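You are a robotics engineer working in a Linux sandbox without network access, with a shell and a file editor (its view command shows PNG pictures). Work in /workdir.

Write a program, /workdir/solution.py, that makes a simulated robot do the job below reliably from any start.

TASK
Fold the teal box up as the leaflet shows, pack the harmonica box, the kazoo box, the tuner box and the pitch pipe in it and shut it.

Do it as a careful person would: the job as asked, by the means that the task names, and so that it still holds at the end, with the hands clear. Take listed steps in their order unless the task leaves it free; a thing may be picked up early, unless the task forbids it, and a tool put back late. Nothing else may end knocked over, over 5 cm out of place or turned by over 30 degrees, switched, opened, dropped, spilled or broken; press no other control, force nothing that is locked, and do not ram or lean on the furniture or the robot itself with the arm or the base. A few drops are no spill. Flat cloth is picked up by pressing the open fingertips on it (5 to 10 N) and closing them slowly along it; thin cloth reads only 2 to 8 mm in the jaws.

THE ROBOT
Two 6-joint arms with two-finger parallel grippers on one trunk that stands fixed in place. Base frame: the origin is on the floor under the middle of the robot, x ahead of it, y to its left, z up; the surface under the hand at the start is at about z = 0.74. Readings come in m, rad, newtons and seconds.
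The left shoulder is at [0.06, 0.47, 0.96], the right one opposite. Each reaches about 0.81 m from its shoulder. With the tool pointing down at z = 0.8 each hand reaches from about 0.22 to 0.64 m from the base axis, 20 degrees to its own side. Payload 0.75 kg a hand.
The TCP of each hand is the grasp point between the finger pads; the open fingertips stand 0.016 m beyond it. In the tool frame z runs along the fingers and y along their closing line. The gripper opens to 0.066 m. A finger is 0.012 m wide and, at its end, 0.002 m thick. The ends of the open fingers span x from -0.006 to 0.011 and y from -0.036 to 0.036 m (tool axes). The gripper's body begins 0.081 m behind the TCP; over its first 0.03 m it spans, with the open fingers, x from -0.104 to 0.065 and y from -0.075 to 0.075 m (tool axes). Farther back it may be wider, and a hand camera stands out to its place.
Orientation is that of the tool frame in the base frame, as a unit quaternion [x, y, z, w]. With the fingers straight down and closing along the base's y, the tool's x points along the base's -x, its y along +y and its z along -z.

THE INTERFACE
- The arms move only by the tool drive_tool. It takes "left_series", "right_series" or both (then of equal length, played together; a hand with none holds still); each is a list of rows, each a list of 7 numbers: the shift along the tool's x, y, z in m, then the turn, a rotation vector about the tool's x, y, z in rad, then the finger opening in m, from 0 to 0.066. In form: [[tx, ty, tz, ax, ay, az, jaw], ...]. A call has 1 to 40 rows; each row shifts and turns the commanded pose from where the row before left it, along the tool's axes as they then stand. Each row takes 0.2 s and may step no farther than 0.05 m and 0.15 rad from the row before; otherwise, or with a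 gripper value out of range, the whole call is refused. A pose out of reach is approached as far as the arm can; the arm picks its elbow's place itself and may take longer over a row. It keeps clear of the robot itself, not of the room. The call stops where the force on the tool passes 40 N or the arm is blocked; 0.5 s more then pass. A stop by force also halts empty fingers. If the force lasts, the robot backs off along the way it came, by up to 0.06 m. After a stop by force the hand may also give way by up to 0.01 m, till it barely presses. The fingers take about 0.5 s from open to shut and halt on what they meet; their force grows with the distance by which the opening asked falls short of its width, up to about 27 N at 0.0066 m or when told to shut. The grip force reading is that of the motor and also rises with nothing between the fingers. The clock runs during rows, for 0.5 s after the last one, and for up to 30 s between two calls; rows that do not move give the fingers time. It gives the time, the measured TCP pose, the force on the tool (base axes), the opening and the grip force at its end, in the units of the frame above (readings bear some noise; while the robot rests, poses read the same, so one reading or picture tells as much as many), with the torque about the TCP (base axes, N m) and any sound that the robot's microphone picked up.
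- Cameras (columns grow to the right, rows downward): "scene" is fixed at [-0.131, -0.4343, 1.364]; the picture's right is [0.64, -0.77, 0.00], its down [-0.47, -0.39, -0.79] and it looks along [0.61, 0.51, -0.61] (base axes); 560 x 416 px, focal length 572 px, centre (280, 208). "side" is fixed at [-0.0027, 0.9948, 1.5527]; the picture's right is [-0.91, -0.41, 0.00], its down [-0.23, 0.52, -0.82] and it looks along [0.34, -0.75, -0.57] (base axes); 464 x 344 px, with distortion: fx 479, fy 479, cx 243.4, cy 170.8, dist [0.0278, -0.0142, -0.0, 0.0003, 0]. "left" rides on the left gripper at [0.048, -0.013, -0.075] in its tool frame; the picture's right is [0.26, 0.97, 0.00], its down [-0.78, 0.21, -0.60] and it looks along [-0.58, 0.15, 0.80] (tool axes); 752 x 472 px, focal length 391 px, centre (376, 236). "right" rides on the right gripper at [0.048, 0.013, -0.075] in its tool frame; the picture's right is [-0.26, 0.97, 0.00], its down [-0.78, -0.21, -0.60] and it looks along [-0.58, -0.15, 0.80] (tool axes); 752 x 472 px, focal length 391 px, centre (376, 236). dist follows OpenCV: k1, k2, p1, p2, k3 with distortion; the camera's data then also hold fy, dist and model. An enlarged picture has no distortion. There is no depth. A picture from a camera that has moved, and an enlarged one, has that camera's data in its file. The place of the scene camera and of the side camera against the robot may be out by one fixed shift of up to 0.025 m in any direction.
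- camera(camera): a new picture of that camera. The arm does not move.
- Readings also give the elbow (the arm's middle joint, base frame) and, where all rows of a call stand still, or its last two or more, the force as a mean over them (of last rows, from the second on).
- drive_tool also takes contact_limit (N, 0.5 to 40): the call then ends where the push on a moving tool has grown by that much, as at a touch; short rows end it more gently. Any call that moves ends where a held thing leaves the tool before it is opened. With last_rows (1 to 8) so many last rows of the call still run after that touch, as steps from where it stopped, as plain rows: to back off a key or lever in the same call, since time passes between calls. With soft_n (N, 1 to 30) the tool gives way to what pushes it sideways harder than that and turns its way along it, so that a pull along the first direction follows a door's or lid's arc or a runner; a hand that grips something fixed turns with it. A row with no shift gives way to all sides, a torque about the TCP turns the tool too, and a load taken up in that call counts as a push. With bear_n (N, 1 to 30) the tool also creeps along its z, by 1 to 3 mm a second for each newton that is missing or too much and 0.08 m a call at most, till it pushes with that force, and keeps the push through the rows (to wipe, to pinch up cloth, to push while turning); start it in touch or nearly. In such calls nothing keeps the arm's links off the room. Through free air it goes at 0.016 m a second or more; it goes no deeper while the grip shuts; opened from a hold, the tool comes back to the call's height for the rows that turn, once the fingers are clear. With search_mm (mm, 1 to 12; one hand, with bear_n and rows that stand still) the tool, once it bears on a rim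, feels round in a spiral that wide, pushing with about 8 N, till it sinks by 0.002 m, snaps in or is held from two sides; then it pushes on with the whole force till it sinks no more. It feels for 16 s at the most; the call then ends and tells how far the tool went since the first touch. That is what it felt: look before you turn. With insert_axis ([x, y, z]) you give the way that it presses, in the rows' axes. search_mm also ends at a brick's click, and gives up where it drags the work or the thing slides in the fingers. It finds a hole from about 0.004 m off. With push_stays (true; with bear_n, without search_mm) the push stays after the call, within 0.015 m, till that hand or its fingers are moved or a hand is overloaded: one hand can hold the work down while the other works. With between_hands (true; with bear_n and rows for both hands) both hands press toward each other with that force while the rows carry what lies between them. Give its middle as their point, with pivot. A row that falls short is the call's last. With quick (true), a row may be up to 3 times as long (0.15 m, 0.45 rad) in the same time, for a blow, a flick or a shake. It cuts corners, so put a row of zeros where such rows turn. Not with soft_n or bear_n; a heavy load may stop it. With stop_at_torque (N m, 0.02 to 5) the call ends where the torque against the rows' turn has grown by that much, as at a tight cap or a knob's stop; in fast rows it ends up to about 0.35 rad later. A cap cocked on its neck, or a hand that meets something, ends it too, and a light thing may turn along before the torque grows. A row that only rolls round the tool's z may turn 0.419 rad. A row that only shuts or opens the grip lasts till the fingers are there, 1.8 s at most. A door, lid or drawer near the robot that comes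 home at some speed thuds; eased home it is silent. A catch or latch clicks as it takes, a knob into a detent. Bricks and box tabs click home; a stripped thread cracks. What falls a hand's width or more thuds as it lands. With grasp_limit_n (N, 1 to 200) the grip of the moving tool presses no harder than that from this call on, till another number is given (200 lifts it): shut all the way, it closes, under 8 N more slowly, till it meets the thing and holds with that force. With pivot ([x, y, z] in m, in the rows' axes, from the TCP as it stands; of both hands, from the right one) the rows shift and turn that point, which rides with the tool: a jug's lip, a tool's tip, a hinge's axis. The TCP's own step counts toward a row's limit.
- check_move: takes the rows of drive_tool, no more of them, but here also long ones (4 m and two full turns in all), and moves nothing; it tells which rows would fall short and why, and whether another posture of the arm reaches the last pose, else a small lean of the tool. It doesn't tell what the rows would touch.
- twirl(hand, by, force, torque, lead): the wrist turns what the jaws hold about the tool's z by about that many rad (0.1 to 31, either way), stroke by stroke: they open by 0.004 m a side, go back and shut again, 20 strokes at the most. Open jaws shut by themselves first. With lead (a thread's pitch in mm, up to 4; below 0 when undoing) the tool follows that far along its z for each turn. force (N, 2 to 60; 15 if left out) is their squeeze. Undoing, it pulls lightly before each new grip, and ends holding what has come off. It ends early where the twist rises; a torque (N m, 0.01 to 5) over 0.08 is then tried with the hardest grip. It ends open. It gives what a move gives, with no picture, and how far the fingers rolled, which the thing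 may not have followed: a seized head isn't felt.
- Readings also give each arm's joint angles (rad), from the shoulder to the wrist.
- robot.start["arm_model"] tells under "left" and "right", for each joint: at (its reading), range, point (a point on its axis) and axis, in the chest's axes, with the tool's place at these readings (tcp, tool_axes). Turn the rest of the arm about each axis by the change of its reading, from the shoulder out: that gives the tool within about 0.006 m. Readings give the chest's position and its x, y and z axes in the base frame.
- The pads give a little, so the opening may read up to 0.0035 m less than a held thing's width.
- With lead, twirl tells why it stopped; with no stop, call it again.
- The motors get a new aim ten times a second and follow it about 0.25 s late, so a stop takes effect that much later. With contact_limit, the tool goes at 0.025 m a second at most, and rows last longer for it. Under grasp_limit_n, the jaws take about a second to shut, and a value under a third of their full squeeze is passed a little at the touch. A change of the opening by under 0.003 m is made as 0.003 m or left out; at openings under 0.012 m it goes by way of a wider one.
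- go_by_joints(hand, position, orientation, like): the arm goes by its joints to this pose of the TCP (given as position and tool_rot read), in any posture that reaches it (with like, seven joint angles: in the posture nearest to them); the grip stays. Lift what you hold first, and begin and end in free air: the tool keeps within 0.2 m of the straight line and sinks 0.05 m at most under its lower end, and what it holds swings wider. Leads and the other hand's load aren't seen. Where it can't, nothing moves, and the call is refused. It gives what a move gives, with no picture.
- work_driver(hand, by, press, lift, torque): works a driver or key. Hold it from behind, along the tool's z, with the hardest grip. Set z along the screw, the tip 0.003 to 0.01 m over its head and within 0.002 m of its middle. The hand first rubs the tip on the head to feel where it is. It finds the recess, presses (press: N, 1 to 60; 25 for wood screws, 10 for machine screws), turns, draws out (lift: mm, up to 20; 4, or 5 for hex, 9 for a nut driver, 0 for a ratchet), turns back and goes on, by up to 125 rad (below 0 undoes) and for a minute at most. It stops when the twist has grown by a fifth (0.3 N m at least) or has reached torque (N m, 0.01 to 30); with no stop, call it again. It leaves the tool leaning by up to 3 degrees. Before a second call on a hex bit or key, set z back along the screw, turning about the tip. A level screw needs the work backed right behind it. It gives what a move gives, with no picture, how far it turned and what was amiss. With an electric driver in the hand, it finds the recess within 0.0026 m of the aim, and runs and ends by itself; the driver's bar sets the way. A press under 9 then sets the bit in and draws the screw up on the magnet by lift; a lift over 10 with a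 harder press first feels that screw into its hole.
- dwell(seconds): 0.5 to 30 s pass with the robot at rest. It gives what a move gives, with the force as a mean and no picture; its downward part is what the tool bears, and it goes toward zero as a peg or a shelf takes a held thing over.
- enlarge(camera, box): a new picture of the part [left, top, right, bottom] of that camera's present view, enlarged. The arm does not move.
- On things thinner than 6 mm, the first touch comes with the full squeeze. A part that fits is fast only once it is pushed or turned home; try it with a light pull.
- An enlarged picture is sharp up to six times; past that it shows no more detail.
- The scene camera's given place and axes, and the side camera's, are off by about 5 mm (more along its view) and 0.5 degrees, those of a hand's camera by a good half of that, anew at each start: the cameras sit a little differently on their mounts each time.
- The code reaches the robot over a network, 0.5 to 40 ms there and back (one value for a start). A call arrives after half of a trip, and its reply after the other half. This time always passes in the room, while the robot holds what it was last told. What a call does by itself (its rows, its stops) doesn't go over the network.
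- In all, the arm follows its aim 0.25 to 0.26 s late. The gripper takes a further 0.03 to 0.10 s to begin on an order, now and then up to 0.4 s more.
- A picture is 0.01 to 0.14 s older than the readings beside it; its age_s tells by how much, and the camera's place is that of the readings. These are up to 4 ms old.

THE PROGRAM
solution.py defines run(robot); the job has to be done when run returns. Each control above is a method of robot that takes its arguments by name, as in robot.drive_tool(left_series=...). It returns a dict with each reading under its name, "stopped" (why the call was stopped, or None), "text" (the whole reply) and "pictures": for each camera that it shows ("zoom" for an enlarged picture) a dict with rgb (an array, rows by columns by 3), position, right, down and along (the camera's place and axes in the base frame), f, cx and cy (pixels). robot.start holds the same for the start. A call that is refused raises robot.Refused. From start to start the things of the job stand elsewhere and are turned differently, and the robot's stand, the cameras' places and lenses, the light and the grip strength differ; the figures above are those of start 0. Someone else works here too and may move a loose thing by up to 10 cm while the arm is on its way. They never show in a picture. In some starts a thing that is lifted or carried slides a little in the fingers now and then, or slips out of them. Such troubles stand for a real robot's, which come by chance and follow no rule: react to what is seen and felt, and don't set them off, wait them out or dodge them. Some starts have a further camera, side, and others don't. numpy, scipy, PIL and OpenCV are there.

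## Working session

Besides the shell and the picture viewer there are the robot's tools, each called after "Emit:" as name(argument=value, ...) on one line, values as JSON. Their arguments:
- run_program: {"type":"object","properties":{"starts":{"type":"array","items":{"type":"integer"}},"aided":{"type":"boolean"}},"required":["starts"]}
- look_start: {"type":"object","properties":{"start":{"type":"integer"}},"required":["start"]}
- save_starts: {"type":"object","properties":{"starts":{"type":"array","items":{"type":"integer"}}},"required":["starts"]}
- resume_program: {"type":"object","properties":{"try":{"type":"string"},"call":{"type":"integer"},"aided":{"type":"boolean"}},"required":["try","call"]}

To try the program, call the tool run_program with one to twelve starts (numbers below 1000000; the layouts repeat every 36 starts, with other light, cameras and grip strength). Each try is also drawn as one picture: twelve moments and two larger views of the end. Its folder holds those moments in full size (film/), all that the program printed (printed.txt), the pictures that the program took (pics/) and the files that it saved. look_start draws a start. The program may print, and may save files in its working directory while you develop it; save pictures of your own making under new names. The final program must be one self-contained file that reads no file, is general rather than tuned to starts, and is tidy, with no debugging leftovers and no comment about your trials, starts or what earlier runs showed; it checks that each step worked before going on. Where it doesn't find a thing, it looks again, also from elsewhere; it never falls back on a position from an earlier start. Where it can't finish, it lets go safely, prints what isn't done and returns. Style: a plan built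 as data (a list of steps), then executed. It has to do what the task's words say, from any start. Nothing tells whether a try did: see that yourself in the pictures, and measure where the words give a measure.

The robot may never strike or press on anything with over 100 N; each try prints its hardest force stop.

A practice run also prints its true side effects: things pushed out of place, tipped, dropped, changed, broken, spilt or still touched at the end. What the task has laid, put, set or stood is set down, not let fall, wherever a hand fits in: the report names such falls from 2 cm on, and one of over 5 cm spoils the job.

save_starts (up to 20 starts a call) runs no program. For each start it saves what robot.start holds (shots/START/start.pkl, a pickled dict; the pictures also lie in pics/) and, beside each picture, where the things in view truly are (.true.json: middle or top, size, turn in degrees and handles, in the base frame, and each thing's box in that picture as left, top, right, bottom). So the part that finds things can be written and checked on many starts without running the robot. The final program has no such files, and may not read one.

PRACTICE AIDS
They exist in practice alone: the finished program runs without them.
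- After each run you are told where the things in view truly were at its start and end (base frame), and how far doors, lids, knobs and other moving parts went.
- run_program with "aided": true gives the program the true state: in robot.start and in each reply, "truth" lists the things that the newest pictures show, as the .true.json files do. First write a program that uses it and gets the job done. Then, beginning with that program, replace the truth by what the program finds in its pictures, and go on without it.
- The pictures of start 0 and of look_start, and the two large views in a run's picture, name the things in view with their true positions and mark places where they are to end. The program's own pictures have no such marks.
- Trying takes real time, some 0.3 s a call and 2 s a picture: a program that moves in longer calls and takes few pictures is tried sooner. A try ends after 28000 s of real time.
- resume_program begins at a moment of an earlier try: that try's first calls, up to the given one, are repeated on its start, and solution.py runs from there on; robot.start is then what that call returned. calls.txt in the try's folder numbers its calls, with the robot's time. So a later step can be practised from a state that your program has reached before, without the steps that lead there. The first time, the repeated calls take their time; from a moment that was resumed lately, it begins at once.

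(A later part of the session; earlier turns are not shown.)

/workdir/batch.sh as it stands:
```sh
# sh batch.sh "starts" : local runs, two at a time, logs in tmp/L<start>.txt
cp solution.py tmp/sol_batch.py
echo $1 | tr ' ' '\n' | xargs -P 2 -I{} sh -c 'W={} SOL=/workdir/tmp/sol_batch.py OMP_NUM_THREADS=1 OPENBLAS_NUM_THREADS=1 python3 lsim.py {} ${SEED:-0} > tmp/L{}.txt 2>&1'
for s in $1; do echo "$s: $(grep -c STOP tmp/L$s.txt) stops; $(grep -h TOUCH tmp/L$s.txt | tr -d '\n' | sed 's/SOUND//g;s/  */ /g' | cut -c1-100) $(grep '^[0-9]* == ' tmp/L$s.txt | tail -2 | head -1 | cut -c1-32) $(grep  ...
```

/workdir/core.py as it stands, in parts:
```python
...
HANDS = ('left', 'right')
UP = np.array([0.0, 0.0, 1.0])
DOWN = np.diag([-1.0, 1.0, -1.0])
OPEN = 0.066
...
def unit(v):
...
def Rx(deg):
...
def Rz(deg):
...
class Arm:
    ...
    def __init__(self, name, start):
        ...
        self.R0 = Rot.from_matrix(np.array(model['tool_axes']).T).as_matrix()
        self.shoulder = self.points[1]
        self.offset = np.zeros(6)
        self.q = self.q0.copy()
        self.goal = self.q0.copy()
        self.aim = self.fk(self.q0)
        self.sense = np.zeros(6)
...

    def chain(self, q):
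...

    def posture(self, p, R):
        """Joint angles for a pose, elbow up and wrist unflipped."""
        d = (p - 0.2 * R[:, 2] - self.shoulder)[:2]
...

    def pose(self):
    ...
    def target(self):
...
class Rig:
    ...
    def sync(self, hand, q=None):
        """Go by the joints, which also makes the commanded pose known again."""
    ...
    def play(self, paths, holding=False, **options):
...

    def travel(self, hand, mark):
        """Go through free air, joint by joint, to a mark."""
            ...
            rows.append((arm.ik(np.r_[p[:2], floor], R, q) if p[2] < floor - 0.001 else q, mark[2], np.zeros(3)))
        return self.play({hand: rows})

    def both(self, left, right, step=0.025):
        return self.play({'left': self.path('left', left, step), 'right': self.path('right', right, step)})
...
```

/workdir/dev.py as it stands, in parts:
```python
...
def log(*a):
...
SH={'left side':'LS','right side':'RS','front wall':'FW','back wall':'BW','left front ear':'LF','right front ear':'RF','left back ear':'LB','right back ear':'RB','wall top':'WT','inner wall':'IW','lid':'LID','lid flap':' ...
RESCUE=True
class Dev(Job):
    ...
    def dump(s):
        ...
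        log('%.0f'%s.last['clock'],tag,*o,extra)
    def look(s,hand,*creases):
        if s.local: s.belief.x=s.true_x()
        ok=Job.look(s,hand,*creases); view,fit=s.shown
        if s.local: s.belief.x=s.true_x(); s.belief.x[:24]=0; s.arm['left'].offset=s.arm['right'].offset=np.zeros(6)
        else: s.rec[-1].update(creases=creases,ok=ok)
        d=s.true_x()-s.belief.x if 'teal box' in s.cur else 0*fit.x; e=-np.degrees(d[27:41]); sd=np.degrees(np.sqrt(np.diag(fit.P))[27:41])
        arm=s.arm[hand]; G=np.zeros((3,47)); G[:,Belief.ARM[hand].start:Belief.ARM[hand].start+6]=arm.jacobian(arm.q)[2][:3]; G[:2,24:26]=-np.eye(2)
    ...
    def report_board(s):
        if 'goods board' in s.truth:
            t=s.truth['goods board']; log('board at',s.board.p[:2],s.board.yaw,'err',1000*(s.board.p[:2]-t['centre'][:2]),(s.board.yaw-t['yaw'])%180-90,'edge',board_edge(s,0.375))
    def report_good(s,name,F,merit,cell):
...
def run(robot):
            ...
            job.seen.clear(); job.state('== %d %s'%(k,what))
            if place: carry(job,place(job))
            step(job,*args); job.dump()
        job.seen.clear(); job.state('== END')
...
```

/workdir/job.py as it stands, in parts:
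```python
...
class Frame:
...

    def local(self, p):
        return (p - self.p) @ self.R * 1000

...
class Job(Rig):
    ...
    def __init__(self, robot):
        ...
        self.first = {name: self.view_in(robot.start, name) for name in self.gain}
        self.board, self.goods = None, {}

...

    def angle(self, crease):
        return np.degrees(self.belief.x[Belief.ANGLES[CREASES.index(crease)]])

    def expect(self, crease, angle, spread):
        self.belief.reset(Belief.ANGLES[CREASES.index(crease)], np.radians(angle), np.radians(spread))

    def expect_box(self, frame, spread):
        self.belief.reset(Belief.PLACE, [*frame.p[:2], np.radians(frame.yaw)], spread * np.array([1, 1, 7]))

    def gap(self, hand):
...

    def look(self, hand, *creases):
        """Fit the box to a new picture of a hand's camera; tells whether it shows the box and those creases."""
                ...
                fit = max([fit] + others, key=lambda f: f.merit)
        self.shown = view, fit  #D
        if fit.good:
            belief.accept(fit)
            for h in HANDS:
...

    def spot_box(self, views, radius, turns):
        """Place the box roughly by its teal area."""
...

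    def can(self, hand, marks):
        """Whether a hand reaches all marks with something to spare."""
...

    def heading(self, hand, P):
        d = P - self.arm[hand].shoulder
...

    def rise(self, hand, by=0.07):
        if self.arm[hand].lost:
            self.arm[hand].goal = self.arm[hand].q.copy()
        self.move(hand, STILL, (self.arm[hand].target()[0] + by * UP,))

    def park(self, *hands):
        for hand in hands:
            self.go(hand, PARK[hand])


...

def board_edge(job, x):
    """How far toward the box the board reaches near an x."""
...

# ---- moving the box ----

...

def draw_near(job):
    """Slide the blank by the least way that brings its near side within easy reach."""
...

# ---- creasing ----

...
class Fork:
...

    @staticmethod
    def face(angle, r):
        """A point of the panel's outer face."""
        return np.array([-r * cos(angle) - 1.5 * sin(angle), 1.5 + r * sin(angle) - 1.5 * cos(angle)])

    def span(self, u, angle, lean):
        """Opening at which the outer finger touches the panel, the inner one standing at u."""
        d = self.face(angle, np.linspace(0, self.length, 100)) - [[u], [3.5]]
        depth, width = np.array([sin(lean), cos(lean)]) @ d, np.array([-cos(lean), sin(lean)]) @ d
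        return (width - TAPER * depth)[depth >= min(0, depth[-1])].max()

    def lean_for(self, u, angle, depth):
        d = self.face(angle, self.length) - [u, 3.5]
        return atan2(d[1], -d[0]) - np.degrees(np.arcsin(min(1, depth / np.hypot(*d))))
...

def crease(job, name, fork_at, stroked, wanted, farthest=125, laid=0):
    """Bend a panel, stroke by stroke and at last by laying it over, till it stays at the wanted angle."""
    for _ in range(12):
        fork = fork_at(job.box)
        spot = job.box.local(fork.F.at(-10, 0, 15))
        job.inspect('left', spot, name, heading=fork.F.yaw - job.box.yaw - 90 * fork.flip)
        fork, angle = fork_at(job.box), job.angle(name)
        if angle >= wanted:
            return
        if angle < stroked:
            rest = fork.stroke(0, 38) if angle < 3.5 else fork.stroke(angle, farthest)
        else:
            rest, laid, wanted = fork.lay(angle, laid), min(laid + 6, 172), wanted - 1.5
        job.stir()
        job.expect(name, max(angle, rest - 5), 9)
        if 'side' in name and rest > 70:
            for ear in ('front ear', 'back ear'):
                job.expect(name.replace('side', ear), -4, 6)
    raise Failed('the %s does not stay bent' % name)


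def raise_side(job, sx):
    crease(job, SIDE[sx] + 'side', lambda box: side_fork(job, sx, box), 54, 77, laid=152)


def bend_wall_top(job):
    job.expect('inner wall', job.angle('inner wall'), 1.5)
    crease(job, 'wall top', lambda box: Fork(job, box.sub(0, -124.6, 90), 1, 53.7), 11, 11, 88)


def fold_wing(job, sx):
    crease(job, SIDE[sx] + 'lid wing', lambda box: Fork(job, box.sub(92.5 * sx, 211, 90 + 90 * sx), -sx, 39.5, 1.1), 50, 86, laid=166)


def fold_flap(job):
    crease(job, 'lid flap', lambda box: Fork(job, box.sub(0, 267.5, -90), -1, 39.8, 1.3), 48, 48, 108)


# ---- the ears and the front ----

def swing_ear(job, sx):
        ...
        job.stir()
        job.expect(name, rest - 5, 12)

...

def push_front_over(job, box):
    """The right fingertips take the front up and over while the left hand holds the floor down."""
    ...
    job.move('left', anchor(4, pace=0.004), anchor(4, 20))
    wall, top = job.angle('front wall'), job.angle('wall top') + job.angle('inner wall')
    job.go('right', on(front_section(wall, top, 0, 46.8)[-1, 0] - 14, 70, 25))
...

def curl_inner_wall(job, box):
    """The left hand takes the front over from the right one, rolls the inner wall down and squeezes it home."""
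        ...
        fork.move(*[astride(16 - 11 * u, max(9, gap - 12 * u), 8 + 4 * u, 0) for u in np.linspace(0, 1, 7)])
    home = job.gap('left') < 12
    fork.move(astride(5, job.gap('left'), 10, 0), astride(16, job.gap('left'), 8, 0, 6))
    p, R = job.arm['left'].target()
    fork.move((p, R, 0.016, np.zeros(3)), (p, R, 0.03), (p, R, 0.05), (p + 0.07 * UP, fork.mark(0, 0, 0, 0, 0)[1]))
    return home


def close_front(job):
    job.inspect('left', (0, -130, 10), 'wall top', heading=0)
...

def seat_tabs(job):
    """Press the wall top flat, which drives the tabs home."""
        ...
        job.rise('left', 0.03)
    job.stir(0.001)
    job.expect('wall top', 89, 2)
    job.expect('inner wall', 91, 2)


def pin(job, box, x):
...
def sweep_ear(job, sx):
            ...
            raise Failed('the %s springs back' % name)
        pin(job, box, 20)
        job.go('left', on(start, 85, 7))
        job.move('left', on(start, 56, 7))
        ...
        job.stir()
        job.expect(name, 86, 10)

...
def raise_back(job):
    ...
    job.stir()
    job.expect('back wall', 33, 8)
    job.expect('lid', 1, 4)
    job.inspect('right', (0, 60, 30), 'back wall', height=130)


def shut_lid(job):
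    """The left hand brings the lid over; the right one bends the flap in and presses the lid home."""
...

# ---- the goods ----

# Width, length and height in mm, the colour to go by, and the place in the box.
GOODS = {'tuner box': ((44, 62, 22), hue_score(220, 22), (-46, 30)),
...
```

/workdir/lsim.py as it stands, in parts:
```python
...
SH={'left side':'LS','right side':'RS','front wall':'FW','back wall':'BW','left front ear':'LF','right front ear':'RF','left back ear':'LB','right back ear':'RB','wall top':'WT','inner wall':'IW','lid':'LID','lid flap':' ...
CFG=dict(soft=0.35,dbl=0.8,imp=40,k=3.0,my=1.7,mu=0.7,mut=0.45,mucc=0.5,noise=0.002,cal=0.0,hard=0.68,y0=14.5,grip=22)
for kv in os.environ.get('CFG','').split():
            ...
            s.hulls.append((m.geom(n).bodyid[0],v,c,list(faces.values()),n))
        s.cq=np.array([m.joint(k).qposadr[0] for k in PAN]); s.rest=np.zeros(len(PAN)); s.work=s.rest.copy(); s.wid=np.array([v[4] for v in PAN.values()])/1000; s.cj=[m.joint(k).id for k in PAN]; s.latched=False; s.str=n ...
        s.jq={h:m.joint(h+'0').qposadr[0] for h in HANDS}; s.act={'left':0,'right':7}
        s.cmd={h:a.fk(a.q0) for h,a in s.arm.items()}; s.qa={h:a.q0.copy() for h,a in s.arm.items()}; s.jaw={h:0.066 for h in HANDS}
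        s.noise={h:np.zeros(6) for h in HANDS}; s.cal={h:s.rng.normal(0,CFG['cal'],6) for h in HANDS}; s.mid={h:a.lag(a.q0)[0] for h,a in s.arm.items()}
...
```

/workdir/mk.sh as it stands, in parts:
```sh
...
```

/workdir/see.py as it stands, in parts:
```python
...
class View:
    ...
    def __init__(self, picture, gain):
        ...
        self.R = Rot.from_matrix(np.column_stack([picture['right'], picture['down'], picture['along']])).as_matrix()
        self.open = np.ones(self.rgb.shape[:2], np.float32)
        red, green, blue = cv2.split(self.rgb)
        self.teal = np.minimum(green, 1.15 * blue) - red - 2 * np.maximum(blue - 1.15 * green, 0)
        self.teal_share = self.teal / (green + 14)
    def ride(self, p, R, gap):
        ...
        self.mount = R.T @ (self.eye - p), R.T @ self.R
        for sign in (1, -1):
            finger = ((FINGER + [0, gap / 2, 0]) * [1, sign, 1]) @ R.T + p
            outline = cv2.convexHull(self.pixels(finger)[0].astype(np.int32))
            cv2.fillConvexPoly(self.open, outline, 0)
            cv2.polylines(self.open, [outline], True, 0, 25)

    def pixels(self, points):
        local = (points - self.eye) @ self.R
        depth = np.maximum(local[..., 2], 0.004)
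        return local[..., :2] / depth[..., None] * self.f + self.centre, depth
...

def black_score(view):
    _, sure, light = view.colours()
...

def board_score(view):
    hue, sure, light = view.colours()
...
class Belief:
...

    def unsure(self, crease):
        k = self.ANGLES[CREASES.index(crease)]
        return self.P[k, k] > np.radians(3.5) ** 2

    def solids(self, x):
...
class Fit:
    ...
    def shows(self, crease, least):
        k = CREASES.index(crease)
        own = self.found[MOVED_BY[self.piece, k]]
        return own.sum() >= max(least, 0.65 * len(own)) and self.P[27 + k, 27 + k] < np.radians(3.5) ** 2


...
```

View /workdir/tmp/m.png

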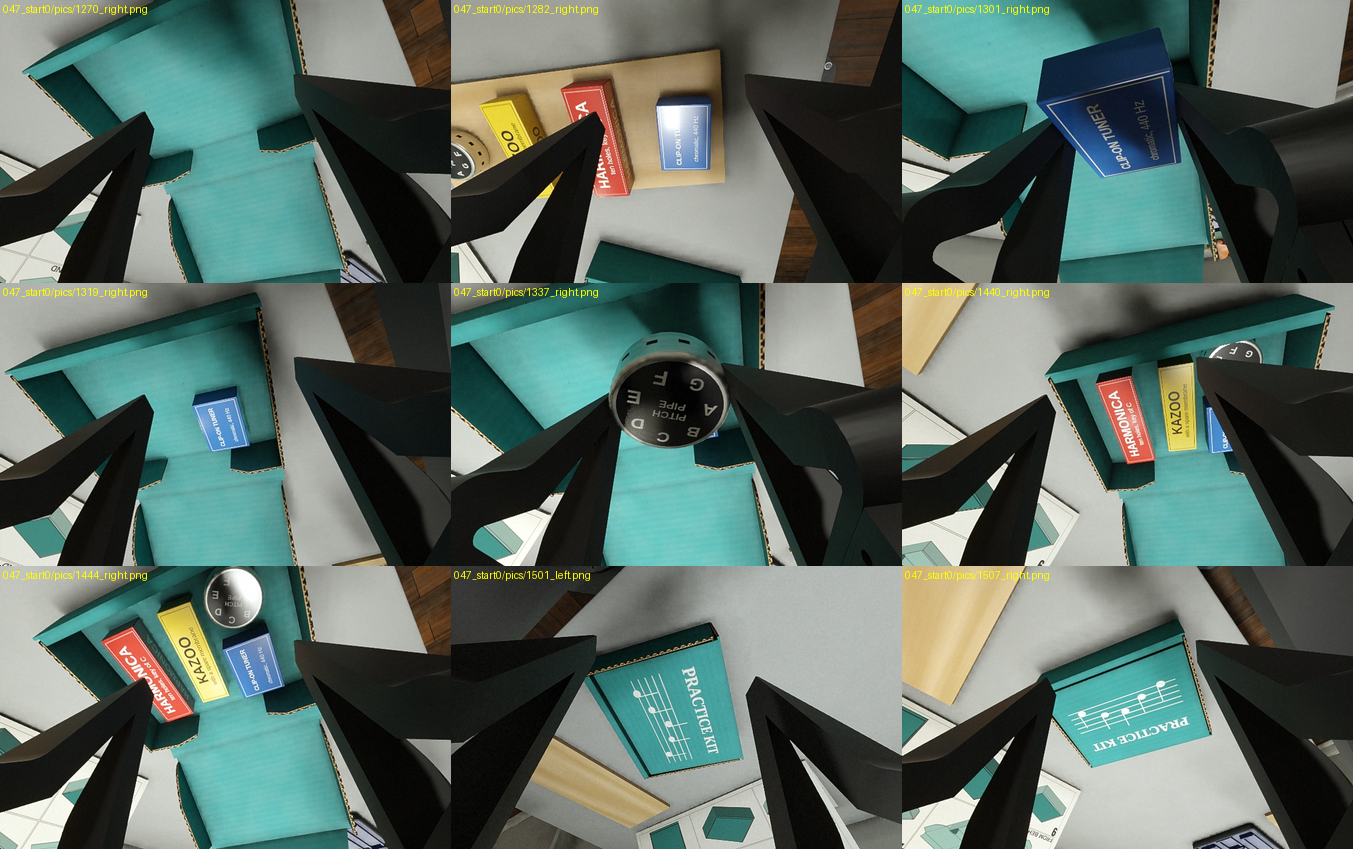

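```bash
cd /workdir && python3 - <<'E'
import re
def sub(s,a,b,n=1):
    assert s.count(a)>=1,a
    assert n!=1 or s.count(a)==1,('many',a)
    return s.replace(a,b)
def block(s,a,b,new):
    i=s.index(a); j=s.index(b,i); return s[:i]+new+s[j:]
# ---------------- core
s=open('core.py').read()
s=sub(s,"""        self.shoulder = self.points[1]
""","""        self.shoulder = self.points[1]
        elbow = self.chain(np.array([0, self.limits[1, 1] - 0.04, 0, 0, 0, 0]))[3][2] - self.shoulder
        self.lowest_elbow = np.array([np.hypot(*elbow[:2]), elbow[2]])
        self.forearm = np.linalg.norm(self.points[4] - self.points[2])
""")
s=sub(s,"""    def posture(self, p, R):
""","""    def slack(self, wrist):
        \"\"\"How much farther than this point the wrist could go.\"\"\"
        d = wrist - self.shoulder
        d, elbow = np.array([np.hypot(*d[:2]), d[2]]), self.lowest_elbow
        far = self.MAX_REACH - np.hypot(*d)
        return min(far, self.forearm - np.hypot(*(d - elbow))) if d[1] * elbow[0] < elbow[1] * d[0] else far

    def posture(self, p, R):
""")
s=sub(s,"def travel(self, hand, mark):","def travel(self, hand, mark, **options):")
s=sub(s,"return self.play({hand: rows})\n\n    def both","return self.play({hand: rows}, **options)\n\n    def both")
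open('core.py','w').write(s)
# ---------------- see
s=open('see.py').read()
s=sub(s,"""        self.open = np.ones(self.rgb.shape[:2], np.float32)
""","""        self.open = np.ones(self.rgb.shape[:2], np.float32)
        self.coloured_ground = 0 * self.open
""")
s=block(s,"        for sign in (1, -1):\n            finger =","    def pixels(self","""        for sign in (1, -1):
            self.paint(self.open, ((FINGER + [0, gap / 2, 0]) * [1, sign, 1]) @ R.T + p, 0, 25)

    def paint(self, image, solid, value, rim=1):
        outline = cv2.convexHull(self.pixels(solid)[0].astype(np.int32))
        cv2.fillConvexPoly(image, outline, value)
        cv2.polylines(image, [outline], True, 0, rim)

""")
s=block(s,"def black_score","def board_score","""def metal_score(view):
    \"\"\"Black, or without colour over a coloured ground, since the pitch pipe may glare.\"\"\"
    _, sure, light = view.colours()
    return np.float32((1 - sure) * np.clip(3.2 - 4 * light, view.coloured_ground, 1) - sure)


""")
s=sub(s,"""    def unsure(self, crease):
        k = self.ANGLES[CREASES.index(crease)]
        return self.P[k, k] > np.radians(3.5) ** 2
""","""    @staticmethod
    def index(crease):
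        \"\"\"Where a crease's angle is kept. The wall top is too narrow to see, so its angle counts to the inner wall.\"\"\"
        return Belief.ANGLES[[CREASES.index(name) for name in ['wall top'] * (crease == 'inner wall') + [crease]]]

    def unsure(self, crease):
        return doubt(self.P, crease)

    def expect(self, crease, angle, spread):
        k = self.index(crease)
        self.reset(k, angle / len(k), 0.002)
        self.P[np.ix_(k, k)] += (spread / len(k)) ** 2
""")
s=sub(s,"""        k = CREASES.index(crease)
        own = self.found[MOVED_BY[self.piece, k]]
        return own.sum() >= max(least, 0.65 * len(own)) and self.P[27 + k, 27 + k] < np.radians(3.5) ** 2
""","""        own = self.found[MOVED_BY[self.piece, CREASES.index(crease)]]
        return own.sum() >= max(least, 0.65 * len(own)) and not doubt(self.P, crease)


def doubt(P, crease):
    k = Belief.index(crease)
    return P[np.ix_(k, k)].sum() > np.radians(3.5) ** 2
""")
open('see.py','w').write(s)
# ---------------- job
s=open('job.py').read()
s=sub(s,"""    def local(self, p):""","""    def all(self, points):
        return self.p + np.asarray(points) @ self.R.T / 1000

    def local(self, p):""")
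s=block(s,"    def angle(self, crease):","    def expect_box","""    def angle(self, crease):
        return np.degrees(self.belief.x[Belief.index(crease)].sum())

    def expect(self, state):
        \"\"\"Take creases to stand at angles, each given with its spread.\"\"\"
        for crease, (angle, spread) in state.items():
            self.belief.expect(crease, np.radians(angle), np.radians(spread))

""")
s=block(s,"    def look(self, hand","        self.shown =","""    def look(self, hand, *creases, view=None):
        \"\"\"Fit the box to a picture of a hand's camera; tells whether it shows the box and those creases.\"\"\"
        belief, arm, view = self.belief, self.arm[hand], view or self.view(hand)
        fit, least = belief.fit(view, arm, belief.x, 30), {crease: 5 * belief.unsure(crease) for crease in creases}
        for crease in creases:
            if not fit.shows(crease, least[crease]):
                turned = np.eye(len(belief.x))[Belief.index(crease)].mean(0)
                start = fit.x if fit.good else belief.x
                others = [belief.fit(view, arm, start + np.radians(by) * turned, 15) for by in (-75, -50, -30, -14, 14, 30, 50)]
                fit = max([fit] + others, key=lambda f: f.merit)
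""")
s=sub(s,"""    def spot_box(self, views, radius, turns):""","""    def tell(self, hand, spot, height, *states):
        \"\"\"Take on that one of several states of the creases which a new picture bears out best.\"\"\"
        self.gaze(hand, self.box.at(*spot), height)
        view, merits = self.view(hand), []
        for state in states:
            self.expect(state)
            merits.append(self.belief.fit(view, self.arm[hand], self.belief.x, 30).merit)
        log('    tell', merits)  #D
        self.expect(states[np.argmax(merits)])

    def spot_box(self, views, radius, turns):""")
s=block(s,"    def can(self, hand, marks):","    def heading","""    def can(self, hand, marks, spare=0.008):
        \"\"\"Whether a hand reaches all marks with something to spare.\"\"\"
        arm = self.arm[hand]
        try:
            return all(arm.slack(p - 0.2 * R[:, 2]) > spare and arm.posture(p, R) is not None for p, R, *_ in marks)
        except Unreachable:
            return False

""")
s=block(s,"    def rise(self","    def park","""    def rise(self, hand, by=0.07):
        arm = self.arm[hand]
        if arm.lost:
            arm.goal = arm.q.copy()
        p, R = arm.target()
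        wrist = p + by * UP - 0.2 * R[:, 2]
        self.move(hand, STILL, (p + by * UP + max(0, 0.002 - arm.slack(wrist)) * unit(arm.shoulder - wrist),))

""")
s=block(s,"def board_edge","# ---- moving the box","")
s=block(s,"def draw_near","# ---- creasing ----",'''def overlap(job, points):
    """How deep (mm) points reach into the board; below 0 it is their distance from it."""
    return (np.array([150, 65]) - np.abs(job.board.local(points)[:, :2])).min(1).max()


def footprint(job):
    poses = unfold(np.zeros(3), job.belief.x[Belief.ANGLES])[0]
    return 1000 * np.vstack([piece.points[::6] @ poses[piece.panel][0].T + poses[piece.panel][1] for piece in PIECES])


def best_place(job, wish, wrists, room=(), turns=range(-15, 16, 5), spare=20):
    """The place near a wished one where the box is clear of the rest and the wrists get to their points of it."""
    points = np.vstack([footprint(job), *room])
    now = job.box.all(points)
    near, beyond = min(0.2, now[:, 0].min()), job.board.p[1] + 0.685

    def cost(F):
        spots = F.all(points)
        tight = max(0, spare - 1000 * min(job.arm[hand].slack(F.at(*point)) for hand, point in wrists))
        outside = max(0, near - spots[:, 0].min()) + max(0, spots[:, 1].max() - beyond)
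        return (1000 * np.linalg.norm(F.p - wish.p) + 2.5 * abs(F.yaw - wish.yaw) + 0.25 * tight ** 2
                + 30 * max(0, overlap(job, spots) + 10) + 2000 * outside)
    best = min((Frame(wish.p[:2] + [x, y], wish.yaw + yaw) for x in np.arange(-0.1, 0.025, 0.01)
                for y in np.arange(-0.04, 0.15, 0.005) for yaw in turns), key=cost)
    log('    place', best.p[:2], best.yaw, 'cost %.0f' % cost(best), 'slack', [int(1000 * job.arm[h].slack(best.at(*p))) for h, p in wrists])  #D
    return best


def draw_near(job):
    """Slide the blank by the least way that brings its near side within easy reach."""
    wrists = [('left', (85, 0, 180))]
    for _ in range(3):
        job.inspect('left', (0, -60), height=130)
        box = job.box
        if job.arm['left'].slack(box.at(*wrists[0][1])) > 0.016:
            return
        goal = best_place(job, box, wrists, turns=[0], spare=42)
        hold(job, 'left', box.p, 12)
        job.move('left', *[prod(job, 'left', P, 4, 12) for P in between([box.p, goal.p + 0.006 * unit(goal.p - box.p + 1e-9)], 11)])
        job.rise('left')
        job.expect_box(goal, 0.012)
    raise Failed('the blank does not slide')


def carry(job, wish, wrists, room=()):
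    """Take the box by its near side and set it at the best place near a wished one, unless it is there."""
    def on(F, r, gap, lift=0):
        fork = side_fork(job, -1, F)
        u, z = fork.face(angle, r)
        return fork.mark(0, u + 1.5, z + lift, angle - 90, gap)

    def clear(F):
        ways = [Frame(F.p + [0, y, 0], F.yaw) for y in np.arange(0, 0.04, 0.004)]
        return next((G for G in ways if overlap(job, G.all(points)) < -3), ways[-1])

    goal, points = best_place(job, Frame(wish[:2], wish[2]), wrists, room), footprint(job)
    for attempt in range(5):
        job.inspect('left', (-80, 0, 20), 'left side', height=100, heading=-90)
        box, angle = job.box, job.angle('left side')
        if np.linalg.norm(box.p - goal.p) < 0.006 + 0.002 * attempt and abs(box.yaw - goal.yaw) < 2.5 + attempt:
            return
        job.go('left', on(box, 75, 36))
        job.move('left', on(box, 55, 36))
        job.settle('left')
        job.move('left', on(box, 24, 36))
        job.move('left', on(box, 24, 0), on(box, 24, 0), grasp_limit_n=200)
        way = [clear(Frame(k[:2], k[2])) for k in between([(*box.p[:2], box.yaw), (*goal.p[:2], goal.yaw)], 8)]
        job.move('left', *[on(F, 24, 0, 3) for F in [box] + way], on(goal, 24, 0), step=0.015)
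        job.move('left', on(goal, 24, 36), on(goal, 24, 36), on(goal, 75, 36))
        job.stir()
        job.expect_box(goal, 0.008)
    raise Failed('the box does not stay where it is set')


# A wished place (x, y, yaw), the points of the box that the wrists must get to, and room that the fingers need (mm).
FOR_SIDE = (0.393, 0.195, 0), [('left', (150, 0, 250))], [(0, -190, 0)]
FOR_EARS = (0.375, 0.195, 0), [('left', (112, -112, 285))], [(0, -190, 0)]
FOR_FRONT = (0.375, 0.195, 0), [('right', (-94, -183, 205)), ('left', (62, -95, 300))], [(-62, -192, 0)]
FOR_LID = (0.43, 0.12, 0), [('right', (-16, -207, 216)), ('left', (135, 70, 300))]
FOR_PACKING = (0.36, 0.09, -20), [('right', point) for point in ((-46, -65, 204), (53, -110, 196), (-46, -98, 265), (-20, -152, 290))]


''')
s=block(s,"def crease(job","# ---- the ears and the front",'''def crease(job, name, fork_at, stroked, wanted, farthest=125, laid=0):
    """Bend a panel, stroke by stroke and at last by laying it over, till it stays at the wanted angle."""
    before, firmer = -90, 1
    for _ in range(12):
        fork = fork_at(job.box)
        spot = job.box.local(fork.F.at(-10, 0, 15))
        job.inspect('left', spot, name, heading=fork.F.yaw - job.box.yaw - 90 * fork.flip)
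        fork, angle = fork_at(job.box), job.angle(name)
        if angle >= wanted:
            return
        if angle < before + 2:
            firmer, stroked = min(firmer + 0.1, 1.45 / fork.need), stroked - 4 * (laid > 0)
        before = angle
        fork.need *= firmer
        job.expect({name: (angle + 15, 15)})
        if angle < stroked:
            rest = fork.stroke(0, 38) if angle < 3.5 else fork.stroke(angle, farthest)
        else:
            rest, laid, wanted = fork.lay(angle, laid), min(laid + 6, 172), wanted - 1.5
        job.stir()
        job.expect({name: (max(angle, rest - 5), 9)})
        if 'side' in name and rest > 70:
            job.expect({name.replace('side', ear): (-6, 7) for ear in ('front ear', 'back ear')})
    raise Failed('the %s does not stay bent' % name)


def raise_side(job, sx):
    if sx < 0 and job.angle('left side') < 30:
        draw_near(job)
    crease(job, SIDE[sx] + 'side', lambda box: side_fork(job, sx, box), 52, 77, laid=152)


def bend_inner_wall(job):
    crease(job, 'inner wall', lambda box: Fork(job, box.sub(0, -124.6, 90), 1, 53.7), 11, 11, 88)


def fold_wing(job, sx):
    crease(job, SIDE[sx] + 'lid wing', lambda box: Fork(job, box.sub(92.5 * sx, 211, 90 + 90 * sx), -sx, 39.5, 1.25), 50, 86, laid=166)


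def fold_flap(job):
    crease(job, 'lid flap', lambda box: Fork(job, box.sub(0, 267.5, -90), -1, 39.8, 1.3), 48, 48, 108)


''')
s=sub(s,"        job.expect(name, rest - 5, 12)","        job.expect({name: (rest - 5, 12)})")
s=sub(s,"        job.expect(name, 86, 10)","        job.expect({name: (86, 10)})")
s=sub(s,"def push_front_over(job, box):","def push_front_over(job, box, wall, top):")
s=block(s,"    wall, top = job.angle('front wall'), job.angle('wall top')","def curl_inner_wall",'''    if top > 50:
        def upright(a, clear=0):
            spot = front_section(a, 0, 0, 0)[19] - [clear, 0]
            return on(*spot, 35, (4 * (clear == 0), 0))
        job.go('right', on(-70, 60, 35))
        job.move('right', upright(wall - 14, 20))
        job.settle('right')
        job.move('right', *[upright(a) for a in np.linspace(wall - 14, 89, 12)])
        return
    job.go('right', on(front_section(wall, top, 0, 46.8)[-1, 0] - 14, 70 + wall, 25))
    while True:
        edge = front_section(wall, top, 0, 46.8)[-1]
        depth = min(20, edge[1] - 6)
        job.move('right', on(edge[0] - 14, edge[1] - depth, 25))
        job.settle('right')
        first = (wall, top, 0, depth, 25, 0, 0)
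        job.move('right', under(*first))
        if depth > 17:
            break
        follow([first, (wall + 14, top + 19, 9, depth, 28, 2, -2), (42, top + 18, 8, depth, 30, 2, -1), (16, top + 2, 0, depth, 25, 0, 0)])
        wall, top = 15, top + 2
        job.move('right', on(*(front_section(wall, top, 0, 46.8)[-1] - [20, depth]), 25))
    more = next((more for more in range(0, 12, 2) if job.can('right', [under(89, 86, 10, depth, 40 + more)], 0.02)), 12)
    follow([first, (wall + 26, top + 16, 6, depth, 32, 4, -1), (88, top + 16, 6, depth, 45, 4, 0),
            (88, max(55, top + 20), 9, depth, 43 + more / 2, 3, 4), (89, 86, 10, depth, 40 + more, 1, 8)])


''')
s=sub(s,"    home = job.gap('left') < 12\n","")
s=sub(s,"fork.mark(0, 0, 0, 0, 0)[1]))\n    return home\n","fork.mark(0, 0, 0, 0, 0)[1]))\n")
s=block(s,"def close_front","def seat_tabs",'''def front_state(wall, inner, sides, ears):
    return {'front wall': wall, 'inner wall': inner, 'left side': sides, 'right side': sides, 'left front ear': ears, 'right front ear': ears}


FRONT_SHUT = front_state((90, 2), (179, 3), (89, 2), (90, 1))
FRONT_AJAR = [front_state((wall, 12), (inner, 15), (80, 5), (79, 6)) for wall, inner in ((20, 20), (45, 45), (45, 85))]


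def close_front(job):
    job.inspect('left', (0, -115, 20), 'front wall', 'inner wall', height=110, heading=0)
    box, wall, top = job.box, job.angle('front wall'), job.angle('inner wall')
    if wall > 82 and top > 168:
        return
    job.expect(FRONT_AJAR[1])
    push_front_over(job, box, wall, top)
    curl_inner_wall(job, box)
    job.stir()
    job.tell('left', (0, -80, 30), 130, FRONT_SHUT, *FRONT_AJAR)
    job.inspect('left', (0, -75, 30), 'front wall', height=110, heading=0)
    if job.angle('front wall') < 82 or job.angle('inner wall') < 168:
        raise Failed('the inner wall is not in its slots')


''')
s=sub(s,"""    job.stir(0.001)
    job.expect('wall top', 89, 2)
    job.expect('inner wall', 91, 2)
""","""    job.stir(0.001)
    job.inspect('left', (0, -75, 30), 'front wall', height=110, heading=0)
    if job.angle('front wall') < 82:
        raise Failed('the front wall has sprung open')
""")
s=block(s,"""    job.expect('back wall', 33, 8)""","def shut_lid",'''    job.expect({'back wall': (33, 8), 'lid': (1, 4)})
    job.inspect('right', (0, 60, 30), 'back wall', height=130)
    if job.angle('back wall') < 15:
        raise Failed('the back wall has not risen')


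def lid_state(wall, lid, flap):
    return {'back wall': wall, 'lid': lid, 'lid flap': flap}


LID_SHUT = lid_state((88, 3), (92, 4), (87, 3))
LID_AJAR = [lid_state((wall, 10), (lid, 12), (flap, 10)) for wall, lid, flap in ((45, 10, 55), (45, 40, 62), (70, 50, 62), (85, 75, 90))]


''')
s=sub(s,"""    job.inspect('right', (0, 60, 30), 'back wall', height=130)
    job.park('right')
    box, flap, x = job.box, job.angle('lid flap'), -20
""","""    job.inspect('right', (0, 60, 30), 'back wall', 'lid', height=130)
    job.park('right')
    box, wall, lid, flap, x = job.box, job.angle('back wall') - 8, job.angle('lid'), job.angle('lid flap'), -20
""")
s=block(s,"    pin(job, box, 20)\n    start = on_lid","# ---- the goods",'''    def bring_over():
        pin(job, box, 20)
        start = on_lid(wall, lid)
        job.go('left', (start[0] + box.R @ [0, 0.05, 0.09], *start[1:3]))
        job.move('left', (start[0] + box.R @ [0, 0.03, 0],), start)
        keys = [(wall, lid), (max(wall, 60), lid + 4), (90, min(lid + 10, 53)), (90, 53)]
        job.move('left', *[on_lid(*key) for key in between(keys, 5)])
        job.state('  over')  #D
        job.move('right', STILL, (job.arm['right'].target()[0] + box.R @ [0, -0.04, 0.025],), right((-130, 130)), astride(54, flap, clear=18))
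        job.settle('right')
        job.move('right', astride(54, flap), astride(55, flap + 8, 0, 1), astride(56, flap + 16, 1, 2))
        job.state('  both')  #D
        job.move('left', on_lid(90, 54, 20), left((35, 70, 140)), left((20, 110, 80)), left((x, 100, 42)))

    def tuck_flap():
        tuck([(56, flap + 16, 1, 2), (60, 92, 4, 3), (66, 118, 6, 3)])
        more = np.clip(box.local(job.tip('left'))[1] - 83, 0, 8)
        for _ in range(3):
            if tuck([(66, 118, 6, 3), (76, 114, 6, 3), (81, 104, 5, 3)], more) < 5:
                break
            more += 3
            tuck([(78, 110, 5, 3), (66, 118, 6, 2)], more)
        job.both([left((x, 82, 42))], [pressing(-37, 75, 31, 2), pressing(-38, 75, 46, 2), *[pressing(-39, 75, 62, 2)] * 2])
        job.state('  opened')  #D

    tucked = wall + lid > 152
    if tucked:
        job.go('left', left((x, 110, 110)))
        job.move('left', left((x, 100, 42)))
    else:
        job.expect(LID_AJAR[1])
        bring_over()
    job.settle('left')
    job.move('left', left((x, 82, 42), pace=0.006))
    job.state('  behind')  #D
    if tucked:
        job.go('right', pressing(-39, 100, 62, 0))
    else:
        tuck_flap()
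    job.both([left((x, 82, 42), pace=0.001), left((x, 79, 42), (0, -2, 0), 0.001)], [pressing(-42, 51, 62, 8)])
    job.state('  pressed', 'tip %s' % box.local(job.tip('right', 1)).round(1))  #D
    job.move('left', left((x, 100, 42)), left((0, 110, 100)))
    job.rise('right', 0.06)
    job.park('left', 'right')
    job.stir()
    job.expect({'left lid wing': (91, 3), 'right lid wing': (91, 3)})
    job.tell('left', (0, 20, 50), 200, LID_SHUT, *LID_AJAR)
    job.park('left')
    job.inspect('right', (0, 0, 30), 'lid', height=180)
    job.park('right')
    if job.angle('back wall') + job.angle('lid') < 175:
        raise Failed('the lid stands open')


''')
s=s[:s.index("# Width, length and height in mm")]+'''# Width, length and height in mm, the colour to go by, the place in the box, and how far the hand may lean there.
GOODS = {'harmonica box': ((34, 108, 23), hue_score(0, 18), (53, 2), 33),
         'kazoo box': ((30, 100, 22), hue_score(57, 14), (7, 2), 33),
         'tuner box': ((44, 62, 22), hue_score(220, 22), (-46, 30), 27),
         'pitch pipe': ((48, 48, 19), metal_score, (-46, -33), 18)}


def in_box(job, p):
    return (np.abs(job.box.local(p)[:2]) < [96, 76]).all()


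def resting_at(job, p, yaw):
    """The frame of a thing that lies at p: on the board, in the box or on the table."""
    return Frame(p, yaw, TABLE + (0.003 if in_box(job, p) else 0.008 * (overlap(job, p[None]) > -5)))


def spot_good(job, name, views, near, radius, turns, cell):
    """Where a thing is in the views, or None."""
    size, score = GOODS[name][:2]
    solid, yaws = near.solid(*size), np.arange(-turns, turns + 1, 1500 * cell)
    if size[0] == size[1]:
        solid, yaws = near.all([(24 * cos(a), 24 * sin(a), size[2]) for a in range(0, 360, 15)]), [0]
    for view in views:
        for ground in (job.board.solid(300, 130, 8), job.box.solid(190, 150, 45)):
            view.paint(view.coloured_ground, ground, 1)
    shift, yaw, merit = match(views, [solid], score, near.at(0, 0, size[2]), radius, yaws, cell)
    found = resting_at(job, near.p + shift, near.yaw + yaw)
    job.report_good(name, found, merit, cell)  #D
    return found if merit > 0.3 else None


def find_good(job, name):
    """Look over the board and round about it, then closely at the thing."""
    size = GOODS[name][0]
    for wide in (0, 1, 2):
        if wide or not job.goods.get(name):
            spots = [job.board.at(x, y) for x in (-90, 90) for y in ((-90, 90) if wide else (0,))] + [job.box.p] * (wide > 0)
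            views = []
            for P in spots:
                job.gaze('right', P, 190 + 30 * wide, job.heading('right', P) + 50 * (wide > 1), -5)
                views.append(job.view('right'))
            middle = resting_at(job, job.board.p + (job.box.p - job.board.p) * 0.3 * (wide > 0), 0)
            found = [spot_good(job, name, some, middle, 0.2 + 0.07 * wide, 90, 0.004) for some in [views] + [[view] for view in views]]
            job.goods[name] = next((F for F in found if F), None)
        for _ in range(3):
            near = job.goods[name]
            if near is None:
                break
            heading = job.heading('right', near.p)
            near = Frame(near.p, heading - 90 if size[0] == size[1] else (near.yaw - heading + 160) % 180 - 160 + heading, near.p[2])
            job.gaze('right', near.at(0, 0, size[2]), 105, near.yaw + 90, -10)
            view = job.view('right')
            found = spot_good(job, name, [view], near, 0.12, 90, 0.004)
            job.goods[name] = found = found and spot_good(job, name, [view], found, 0.012, 9, 0.001)
            if found and np.linalg.norm(found.p - near.p) < 0.02 and abs(found.yaw - near.yaw) < 20:
                return found
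    raise Failed('cannot find the ' + name)


def astride_good(F, tilt, z=0, gap=0, pace=None):
    R = F.R @ Rx(tilt) @ Rz(90) @ DOWN
    return tcp(F.at(0, 0, 8 + z), R), R, min(66, gap) / 1000, None, pace


def over_wall(F):
    return 62 - 1000 * (F.p[2] - TABLE)


def least_tilt(job, F, spare=0.012):
    return next((tilt for tilt in range(0, 46, 3)
                 if job.can('right', [astride_good(F, tilt, z) for z in (0, over_wall(F))], spare)), None)


def grip_for(job, here):
    """The most upright grip that reaches a thing, turned against it if need be; gives its frame and tilt."""
    toward = np.sign(job.heading('right', here.p) - 90 - here.yaw)
    for spare in (0.012, 0.003):
        for skew, most in ((0, 30), (10, 33), (20, 45), (27, 45)):
            grip = here.sub(0, 0, toward * skew)
            tilt = least_tilt(job, grip, spare)
            if tilt is not None and tilt <= most:
                return grip, tilt
    raise Failed('it is out of reach')


def take(job, size, grip, tilt):
    """Grip a thing and lift it; tells whether it is held."""
    wide = size[0] + (14 if in_box(job, grip.p) else 26)
    job.go('right', astride_good(grip, tilt, over_wall(grip), wide))
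    job.move('right', astride_good(grip, tilt, 25, wide))
    job.settle('right')
    job.move('right', astride_good(grip, tilt, 0, wide, 0.012))
    if grip.local(job.tip('right'))[2] < size[2] - 5:
        job.move('right', *[astride_good(grip, tilt)] * 2, grasp_limit_n=200)
        job.state('  gripped', 'tilt %d gap %.1f grip %.0f' % (tilt, job.gap('right'), job.last['right_grip_force']))  #D
        if 15 < job.gap('right') < size[0] + 6:
            job.move('right', astride_good(grip, tilt, over_wall(grip)), holding=True)
            return job.gap('right') > 15
    job.move('right', astride_good(grip, tilt, 4, wide), astride_good(grip, tilt, over_wall(grip), wide))
    return False


def set_down(job, there, tilt):
    """Lower what is held and let go of it, unless it is lost on the way."""
    job.move('right', astride_good(there, tilt, 28), holding=True)
    job.settle('right')
    job.move('right', astride_good(there, tilt, 5, 0, 0.012), astride_good(there, tilt, 0, 0, 0.003), holding=True)
    loose = job.gap('right') + 7
    job.move('right', *[astride_good(there, tilt, 0, loose)] * 2, astride_good(there, tilt, 25, loose, 0.012),
             astride_good(there, tilt, over_wall(there) + 10, loose))


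def place_in_box(job, name):
    there = job.box.sub(*GOODS[name][2], 0)
    return Frame(there.p, there.yaw, TABLE + 0.003)


def lies_right(job, name, found):
    size, there = GOODS[name][0], place_in_box(job, name)
    off, turned = np.abs(there.local(found.p)), abs((found.yaw - there.yaw + 90) % 180 - 90) * (size[0] != size[1])
    return off[0] + size[1] / 2 * sin(turned) < 13 and off[1] < 10


def pack(job, name):
    """Bring a thing to its place in the box; one that lies far away is first set down nearer."""
    size, _, _, steepest = GOODS[name]
    for attempt in range(6):
        here = find_good(job, name)
        if lies_right(job, name, here) or (attempt > 2 and in_box(job, here.p)):
            return
        grip, tilt = grip_for(job, here)
        there, needed = place_in_box(job, name), least_tilt(job, place_in_box(job, name), 0.004)
        if needed is None:
            raise Failed('the box is out of reach')
        direct = tilt <= steepest + 6 or attempt > 1 or name == 'harmonica box'
        if not direct:
            there = Frame(job.between_goods.p, job.heading('right', job.between_goods.p) - 90, job.between_goods.p[2])
        elif name == 'harmonica box' and not in_box(job, here.p):
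            job.between_goods = here
        if not take(job, size, grip, max(tilt, needed - 4) if direct else tilt):
            continue
        tilt = max(needed, min(tilt, steepest)) if direct else tilt
        job.travel('right', astride_good(there, tilt, over_wall(there)), holding=True)
        if job.gap('right') < 15:
            job.goods[name] = resting_at(job, job.tip('right'), here.yaw)
            continue
        if direct:
            view = job.view('right')
            view.paint(view.open, there.solid(*size) + (job.tip('right') - there.at(0, 0, 8)), 0, 45)
            if not job.look('right', view=view) and attempt < 2:
                job.go('right', astride_good(grip, tilt, over_wall(grip)))
                set_down(job, grip, tilt)
                raise Failed('the box is not where it was')
            there = place_in_box(job, name)
            job.move('right', astride_good(there, tilt, over_wall(there)), holding=True)
        set_down(job, there, tilt)
        job.goods[name] = there
    raise Failed('the %s does not get into the box' % name)


def check_goods(job):
    job.inspect('right', (0, 0, 20), height=130)
    for name in GOODS:
        found = spot_good(job, name, [job.shown_last], place_in_box(job, name), 0.06, 90, 0.003)
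        if not (found and in_box(job, found.p)):
            pack(job, name)


# What is done, where the box has to stand for it, and how.
PLAN = [
    ('find the blank', None, find_blank),
    ('sight the left hand', None, calibrate, 'left'),
    ('sight the right hand', None, calibrate, 'right'),
    ('find the board', None, find_board),
    ('raise the left side', None, raise_side, -1),
    ('raise the right side', FOR_SIDE, raise_side, 1),
    ('turn the left front ear in', FOR_EARS, swing_ear, -1),
    ('turn the right front ear in', FOR_EARS, swing_ear, 1),
    ('bend the inner wall', None, bend_inner_wall),
    ('raise the front wall and roll the inner wall over', FOR_FRONT, close_front),
    ('press the tabs home', None, seat_tabs),
    ('turn the left back ear in', FOR_LID, sweep_ear, -1),
    ('turn the right back ear in', None, sweep_ear, 1),
    ('fold the left wing', None, fold_wing, -1),
    ('fold the right wing', None, fold_wing, 1),
    ('fold the flap', None, fold_flap),
    ('raise the back wall', FOR_PACKING, raise_back),
    *[('pack the ' + name, None, pack, name) for name in GOODS],
    ('see that all is packed', None, check_goods),
    ('shut the lid', None, shut_lid)]
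TRIES = 4


def let_go(job):
    """Open the hands a little, lift them clear and park them."""
    for hand in HANDS:
        try:
            if np.linalg.norm(job.arm[hand].pose()[0] - PARK[hand][0]) > 0.03:
                job.sync(hand)
                job.move(hand, *[(None, None, min(OPEN, job.gap(hand) / 1000 + 0.016))] * 2)
                job.rise(hand, max(0.01, TABLE + 0.15 - job.tip(hand)[2]))
                job.park(hand)
        except (Failed, Unreachable, job.robot.Refused) as trouble:
            print('The %s hand cannot go to its parking place: %s' % (hand, trouble))


def carry_out(job, place, step, *args):
    """Do one step; when it fails, clear the hands, find the box anew and try again."""
    for attempt in range(TRIES):
        try:
            if attempt and job.board:
                job.stir(0.008)
                job.inspect('left', (0, -20, 20), height=170)
                job.park('left')
            if place:
                carry(job, *place)
            return step(job, *args)
        except (Failed, Unreachable, job.robot.Refused) as trouble:
            job.trouble(trouble)  #D
            let_go(job)
            if attempt == TRIES - 1:
                raise Failed(trouble)


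def run(robot):
    job = Job(robot)
    for k, (what, place, step, *args) in enumerate(PLAN):
        try:
            carry_out(job, place, step, *args)
        except Failed as trouble:
            print('Could not %s: %s. Not done: %s.' % (what, trouble, '; '.join(entry[0] for entry in PLAN[k:])))
            return
    print('The box is folded, packed and shut.')
'''
s=sub(s,"        self.shown = view, fit  #D\n","        self.shown = view, fit  #D\n        self.shown_last = view\n")
s=sub(s,"self.board, self.goods = None, {}","self.board, self.goods, self.between_goods, self.shown_last = None, {}, None, None")
open('job.py','w').write(s)
# ---------------- dev
s=open('dev.py').read()
s=sub(s,"RESCUE=True","RESCUE=False")
s=sub(s,"def look(s,hand,*creases):","def trouble(s,e): s.state('TROUBLE',' | '.join('%s:%d'%(f.name,f.lineno) for f in traceback.extract_tb(e.__traceback__)[1:])+' '+repr(e)[:300])\n    def tell(s,*a):\n        Job.tell(s,*a)\n        if s.local: s.belief.x=s.true_x()\n    def look(s,hand,*creases,view=None):")
s=sub(s,"Job.look(s,hand,*creases)","Job.look(s,hand,*creases,view=view)")
s=sub(s,"e=-np.degrees(d[27:41]);","e=-np.degrees(d[27:41]); e[2]+=e[1]; e[1]=0;")
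s=sub(s,",'edge',board_edge(s,0.375)","")
s=sub(s,"            if place: carry(job,place(job))\n            step(job,*args); job.dump()","            carry_out(job,place,step,*args); job.dump()")
open('dev.py','w').write(s)
s=open('lsim.py').read()
s=sub(s,"for k in PAN])\n        s.jq","for k in PAN])\n        s.str=s.str*np.random.default_rng(1000*start+seed).uniform(1-CFG['var'],1+CFG['var'],len(PAN))*[CFG.get(SH[k],1) for k in PAN]\n        s.jq")
s=sub(s,"CFG=dict(","CFG=dict(var=0.15,")
open('lsim.py','w').write(s)
E
python3 -c "
exec(open('/workdir/core.py').read());exec(open('/workdir/see.py').read());print(CREASES[:4])"; sh mk.sh; CFG="IW=0.75 WT=1.15 var=0" sh batch.sh "1 17"; grep -v "touch z" tmp/L1.txt | sed -n '/== 8/,/== 11/p' | cut -c1-170
```

```text
['front wall', 'wall top', 'inner wall', 'back wall']
1: 3 stops;  365 == 9 raise the front wall an run:1811 | carry_out:1712 Failed(Failed('the inner wall is not in its slots'))
17: 0 stops;  369 == 9 raise the front wall an run:1811 | carry_out:1712 Failed(Unreachable('right arm: joint at its end [1.16 0.62 1.67 0.07 0.24 3.04]'))
346 == 8 bend the inner wall box 352,178,0 LS=77 RS=78 LF=78 RF=78 
351 look33 l 58/58 | IW=0~0.6 sd1.0
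360   fold 38 box 352,181,0 WT=4 IW=32 gap 46.7 of 58.7
365 look34 l 40/40 box 352,184,0 WT=-0 IW=12 | IW=12~0.7 sd1.1
365 == 9 raise the front wall and roll the inner wall over box 352,184,0 LS=77 RS=78 LF=78 RF=78 IW=12 
    place [0.375 0.175] 0 cost 25 slack [75, 47]
369 look35 l 64/64 | LS=77~0.6 sd0.7
379 look36 l 68/68 box 373,172,0 | LS=77~0.7 sd1.0
383 look37 l 39/39 | FW=0~0.4 IW=12~0.7 sd1.0
399   up 14,30 FW=10 WT=10 IW=41 
401   up 42,29 FW=30 IW=48 
402   up 16,13 FW=7 WT=2 IW=29 
407   up 41,29 FW=31 WT=10 IW=52 
409   up 88,29 FW=83 LF=88 RF=88 WT=6 IW=45 
410   up 88,55 FW=89 LF=91 WT=9 IW=56 
412   up 89,86 LS=80 IW=96 
424   taken box 373,170,0 LS=84 RS=84 WT=12 IW=122 gap 35.8
432   curl WT=18 IW=129 gap 31.3
435   curl box 374,168,0 LS=87 RS=87 IW=132 gap 28.8
439   curl gap 25.3
442   curl box 374,163,0 tilt1 IW=136 gap 26.0
445   curl WT=14 gap 26.3
    tell [np.int64(37), np.int64(73), np.int64(58), np.int64(63)]
457 look39 l 77/77 box 371,190,2 LS=77 RS=79 FW=45 LF=79 RF=79 WT=4 IW=78 | FW=45~0.9 sd1.1
457 TROUBLE close_front:1277 Failed('the inner wall is not in its slots')
467 look40 l 190/190 IW=75 |  sd0.9
    place [0.375 0.175] 0 cost 25 slack [75, 47]
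473 look41 l 58/58 | LS=77~0.4 sd0.7
484 look42 l 65/65 box 374,175,0 | LS=77~0.4 sd1.0
488 look43 l 55/55 | FW=45~0.8 IW=79~1.4 sd1.0
517   taken box 399,212,-15 FW=15 IW=71 gap 32.6
525   curl box 400,210,-15 gap 28.1
528   curl box 401,194,-10 tilt3 FW=19 BW=3 gap 0.8
    tell [np.int64(37), np.int64(74), np.int64(63), np.int64(62)]
537 look45 l 113/113 box 399,186,-8 FW=24 BW=0 | FW=24~0.9 sd1.0
537 TROUBLE close_front:1277 Failed('the inner wall is not in its slots')
547 look46 l 141/141 IW=75 |  sd0.9
    place [0.375 0.175] 0 cost 25 slack [75, 47]
554 look47 l 55/55 | LS=77~0.4 sd0.7
564 look48 l 78/78 box 375,176,0 | LS=76~0.4 sd0.9
568 look49 l 63/63 | FW=24~0.7 IW=79~1.4 sd1.0
597   taken box 394,204,-13 FW=8 IW=98 gap 32.5
605   curl FW=16 RF=85 IW=77 gap 28.5
608   curl box 397,193,-7 tilt1 gap 0.9
    tell [np.int64(35), np.int64(70), np.int64(41), np.int64(58)]
617 look51 l 113/113 box 397,190,-4 FW=19 RF=79 IW=73 | FW=19~1.1 sd1.0
617 TROUBLE close_front:1277 Failed('the inner wall is not in its slots')
626 look52 l 136/136 |  sd0.8
    place [0.375 0.175] 0 cost 25 slack [75, 47]
633 look53 l 65/65 | LS=77~0.4 sd0.7
643 look54 l 60/60 box 376,174,0 | LS=76~0.7 sd1.0
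647 look55 l 67/67 | FW=19~0.6 IW=79~1.4 sd1.0
   STOP force 47
676   taken box 376,176,0 RF=93 gap 32.6
684   curl box 376,178,0 RF=89 gap 28.2
688   curl box 380,167,4 tilt2 RF=95 gap 0.9
    tell [np.int64(37), np.int64(73), np.int64(63), np.int64(63)]
697 look57 l 113/113 box 380,169,5 RF=79 | FW=19~1.1 sd1.0
697 TROUBLE close_front:1277 Failed('the inner wall is not in its slots')
FAILED run:1811 | carry_out:1712 Failed(Failed('the inner wall is not in its slots'))
703 == END box 380,169,5 LS=77 RS=78 FW=19 LF=78 RF=78 WT=4 IW=75 
left [0. 0. 0. 0. 0. 0. 0. 0. 0. 0. 0. 0.]
right [0. 0. 0. 0. 0. 0. 0. 0. 0. 0. 0. 0.]
sim 703s real 54s
```

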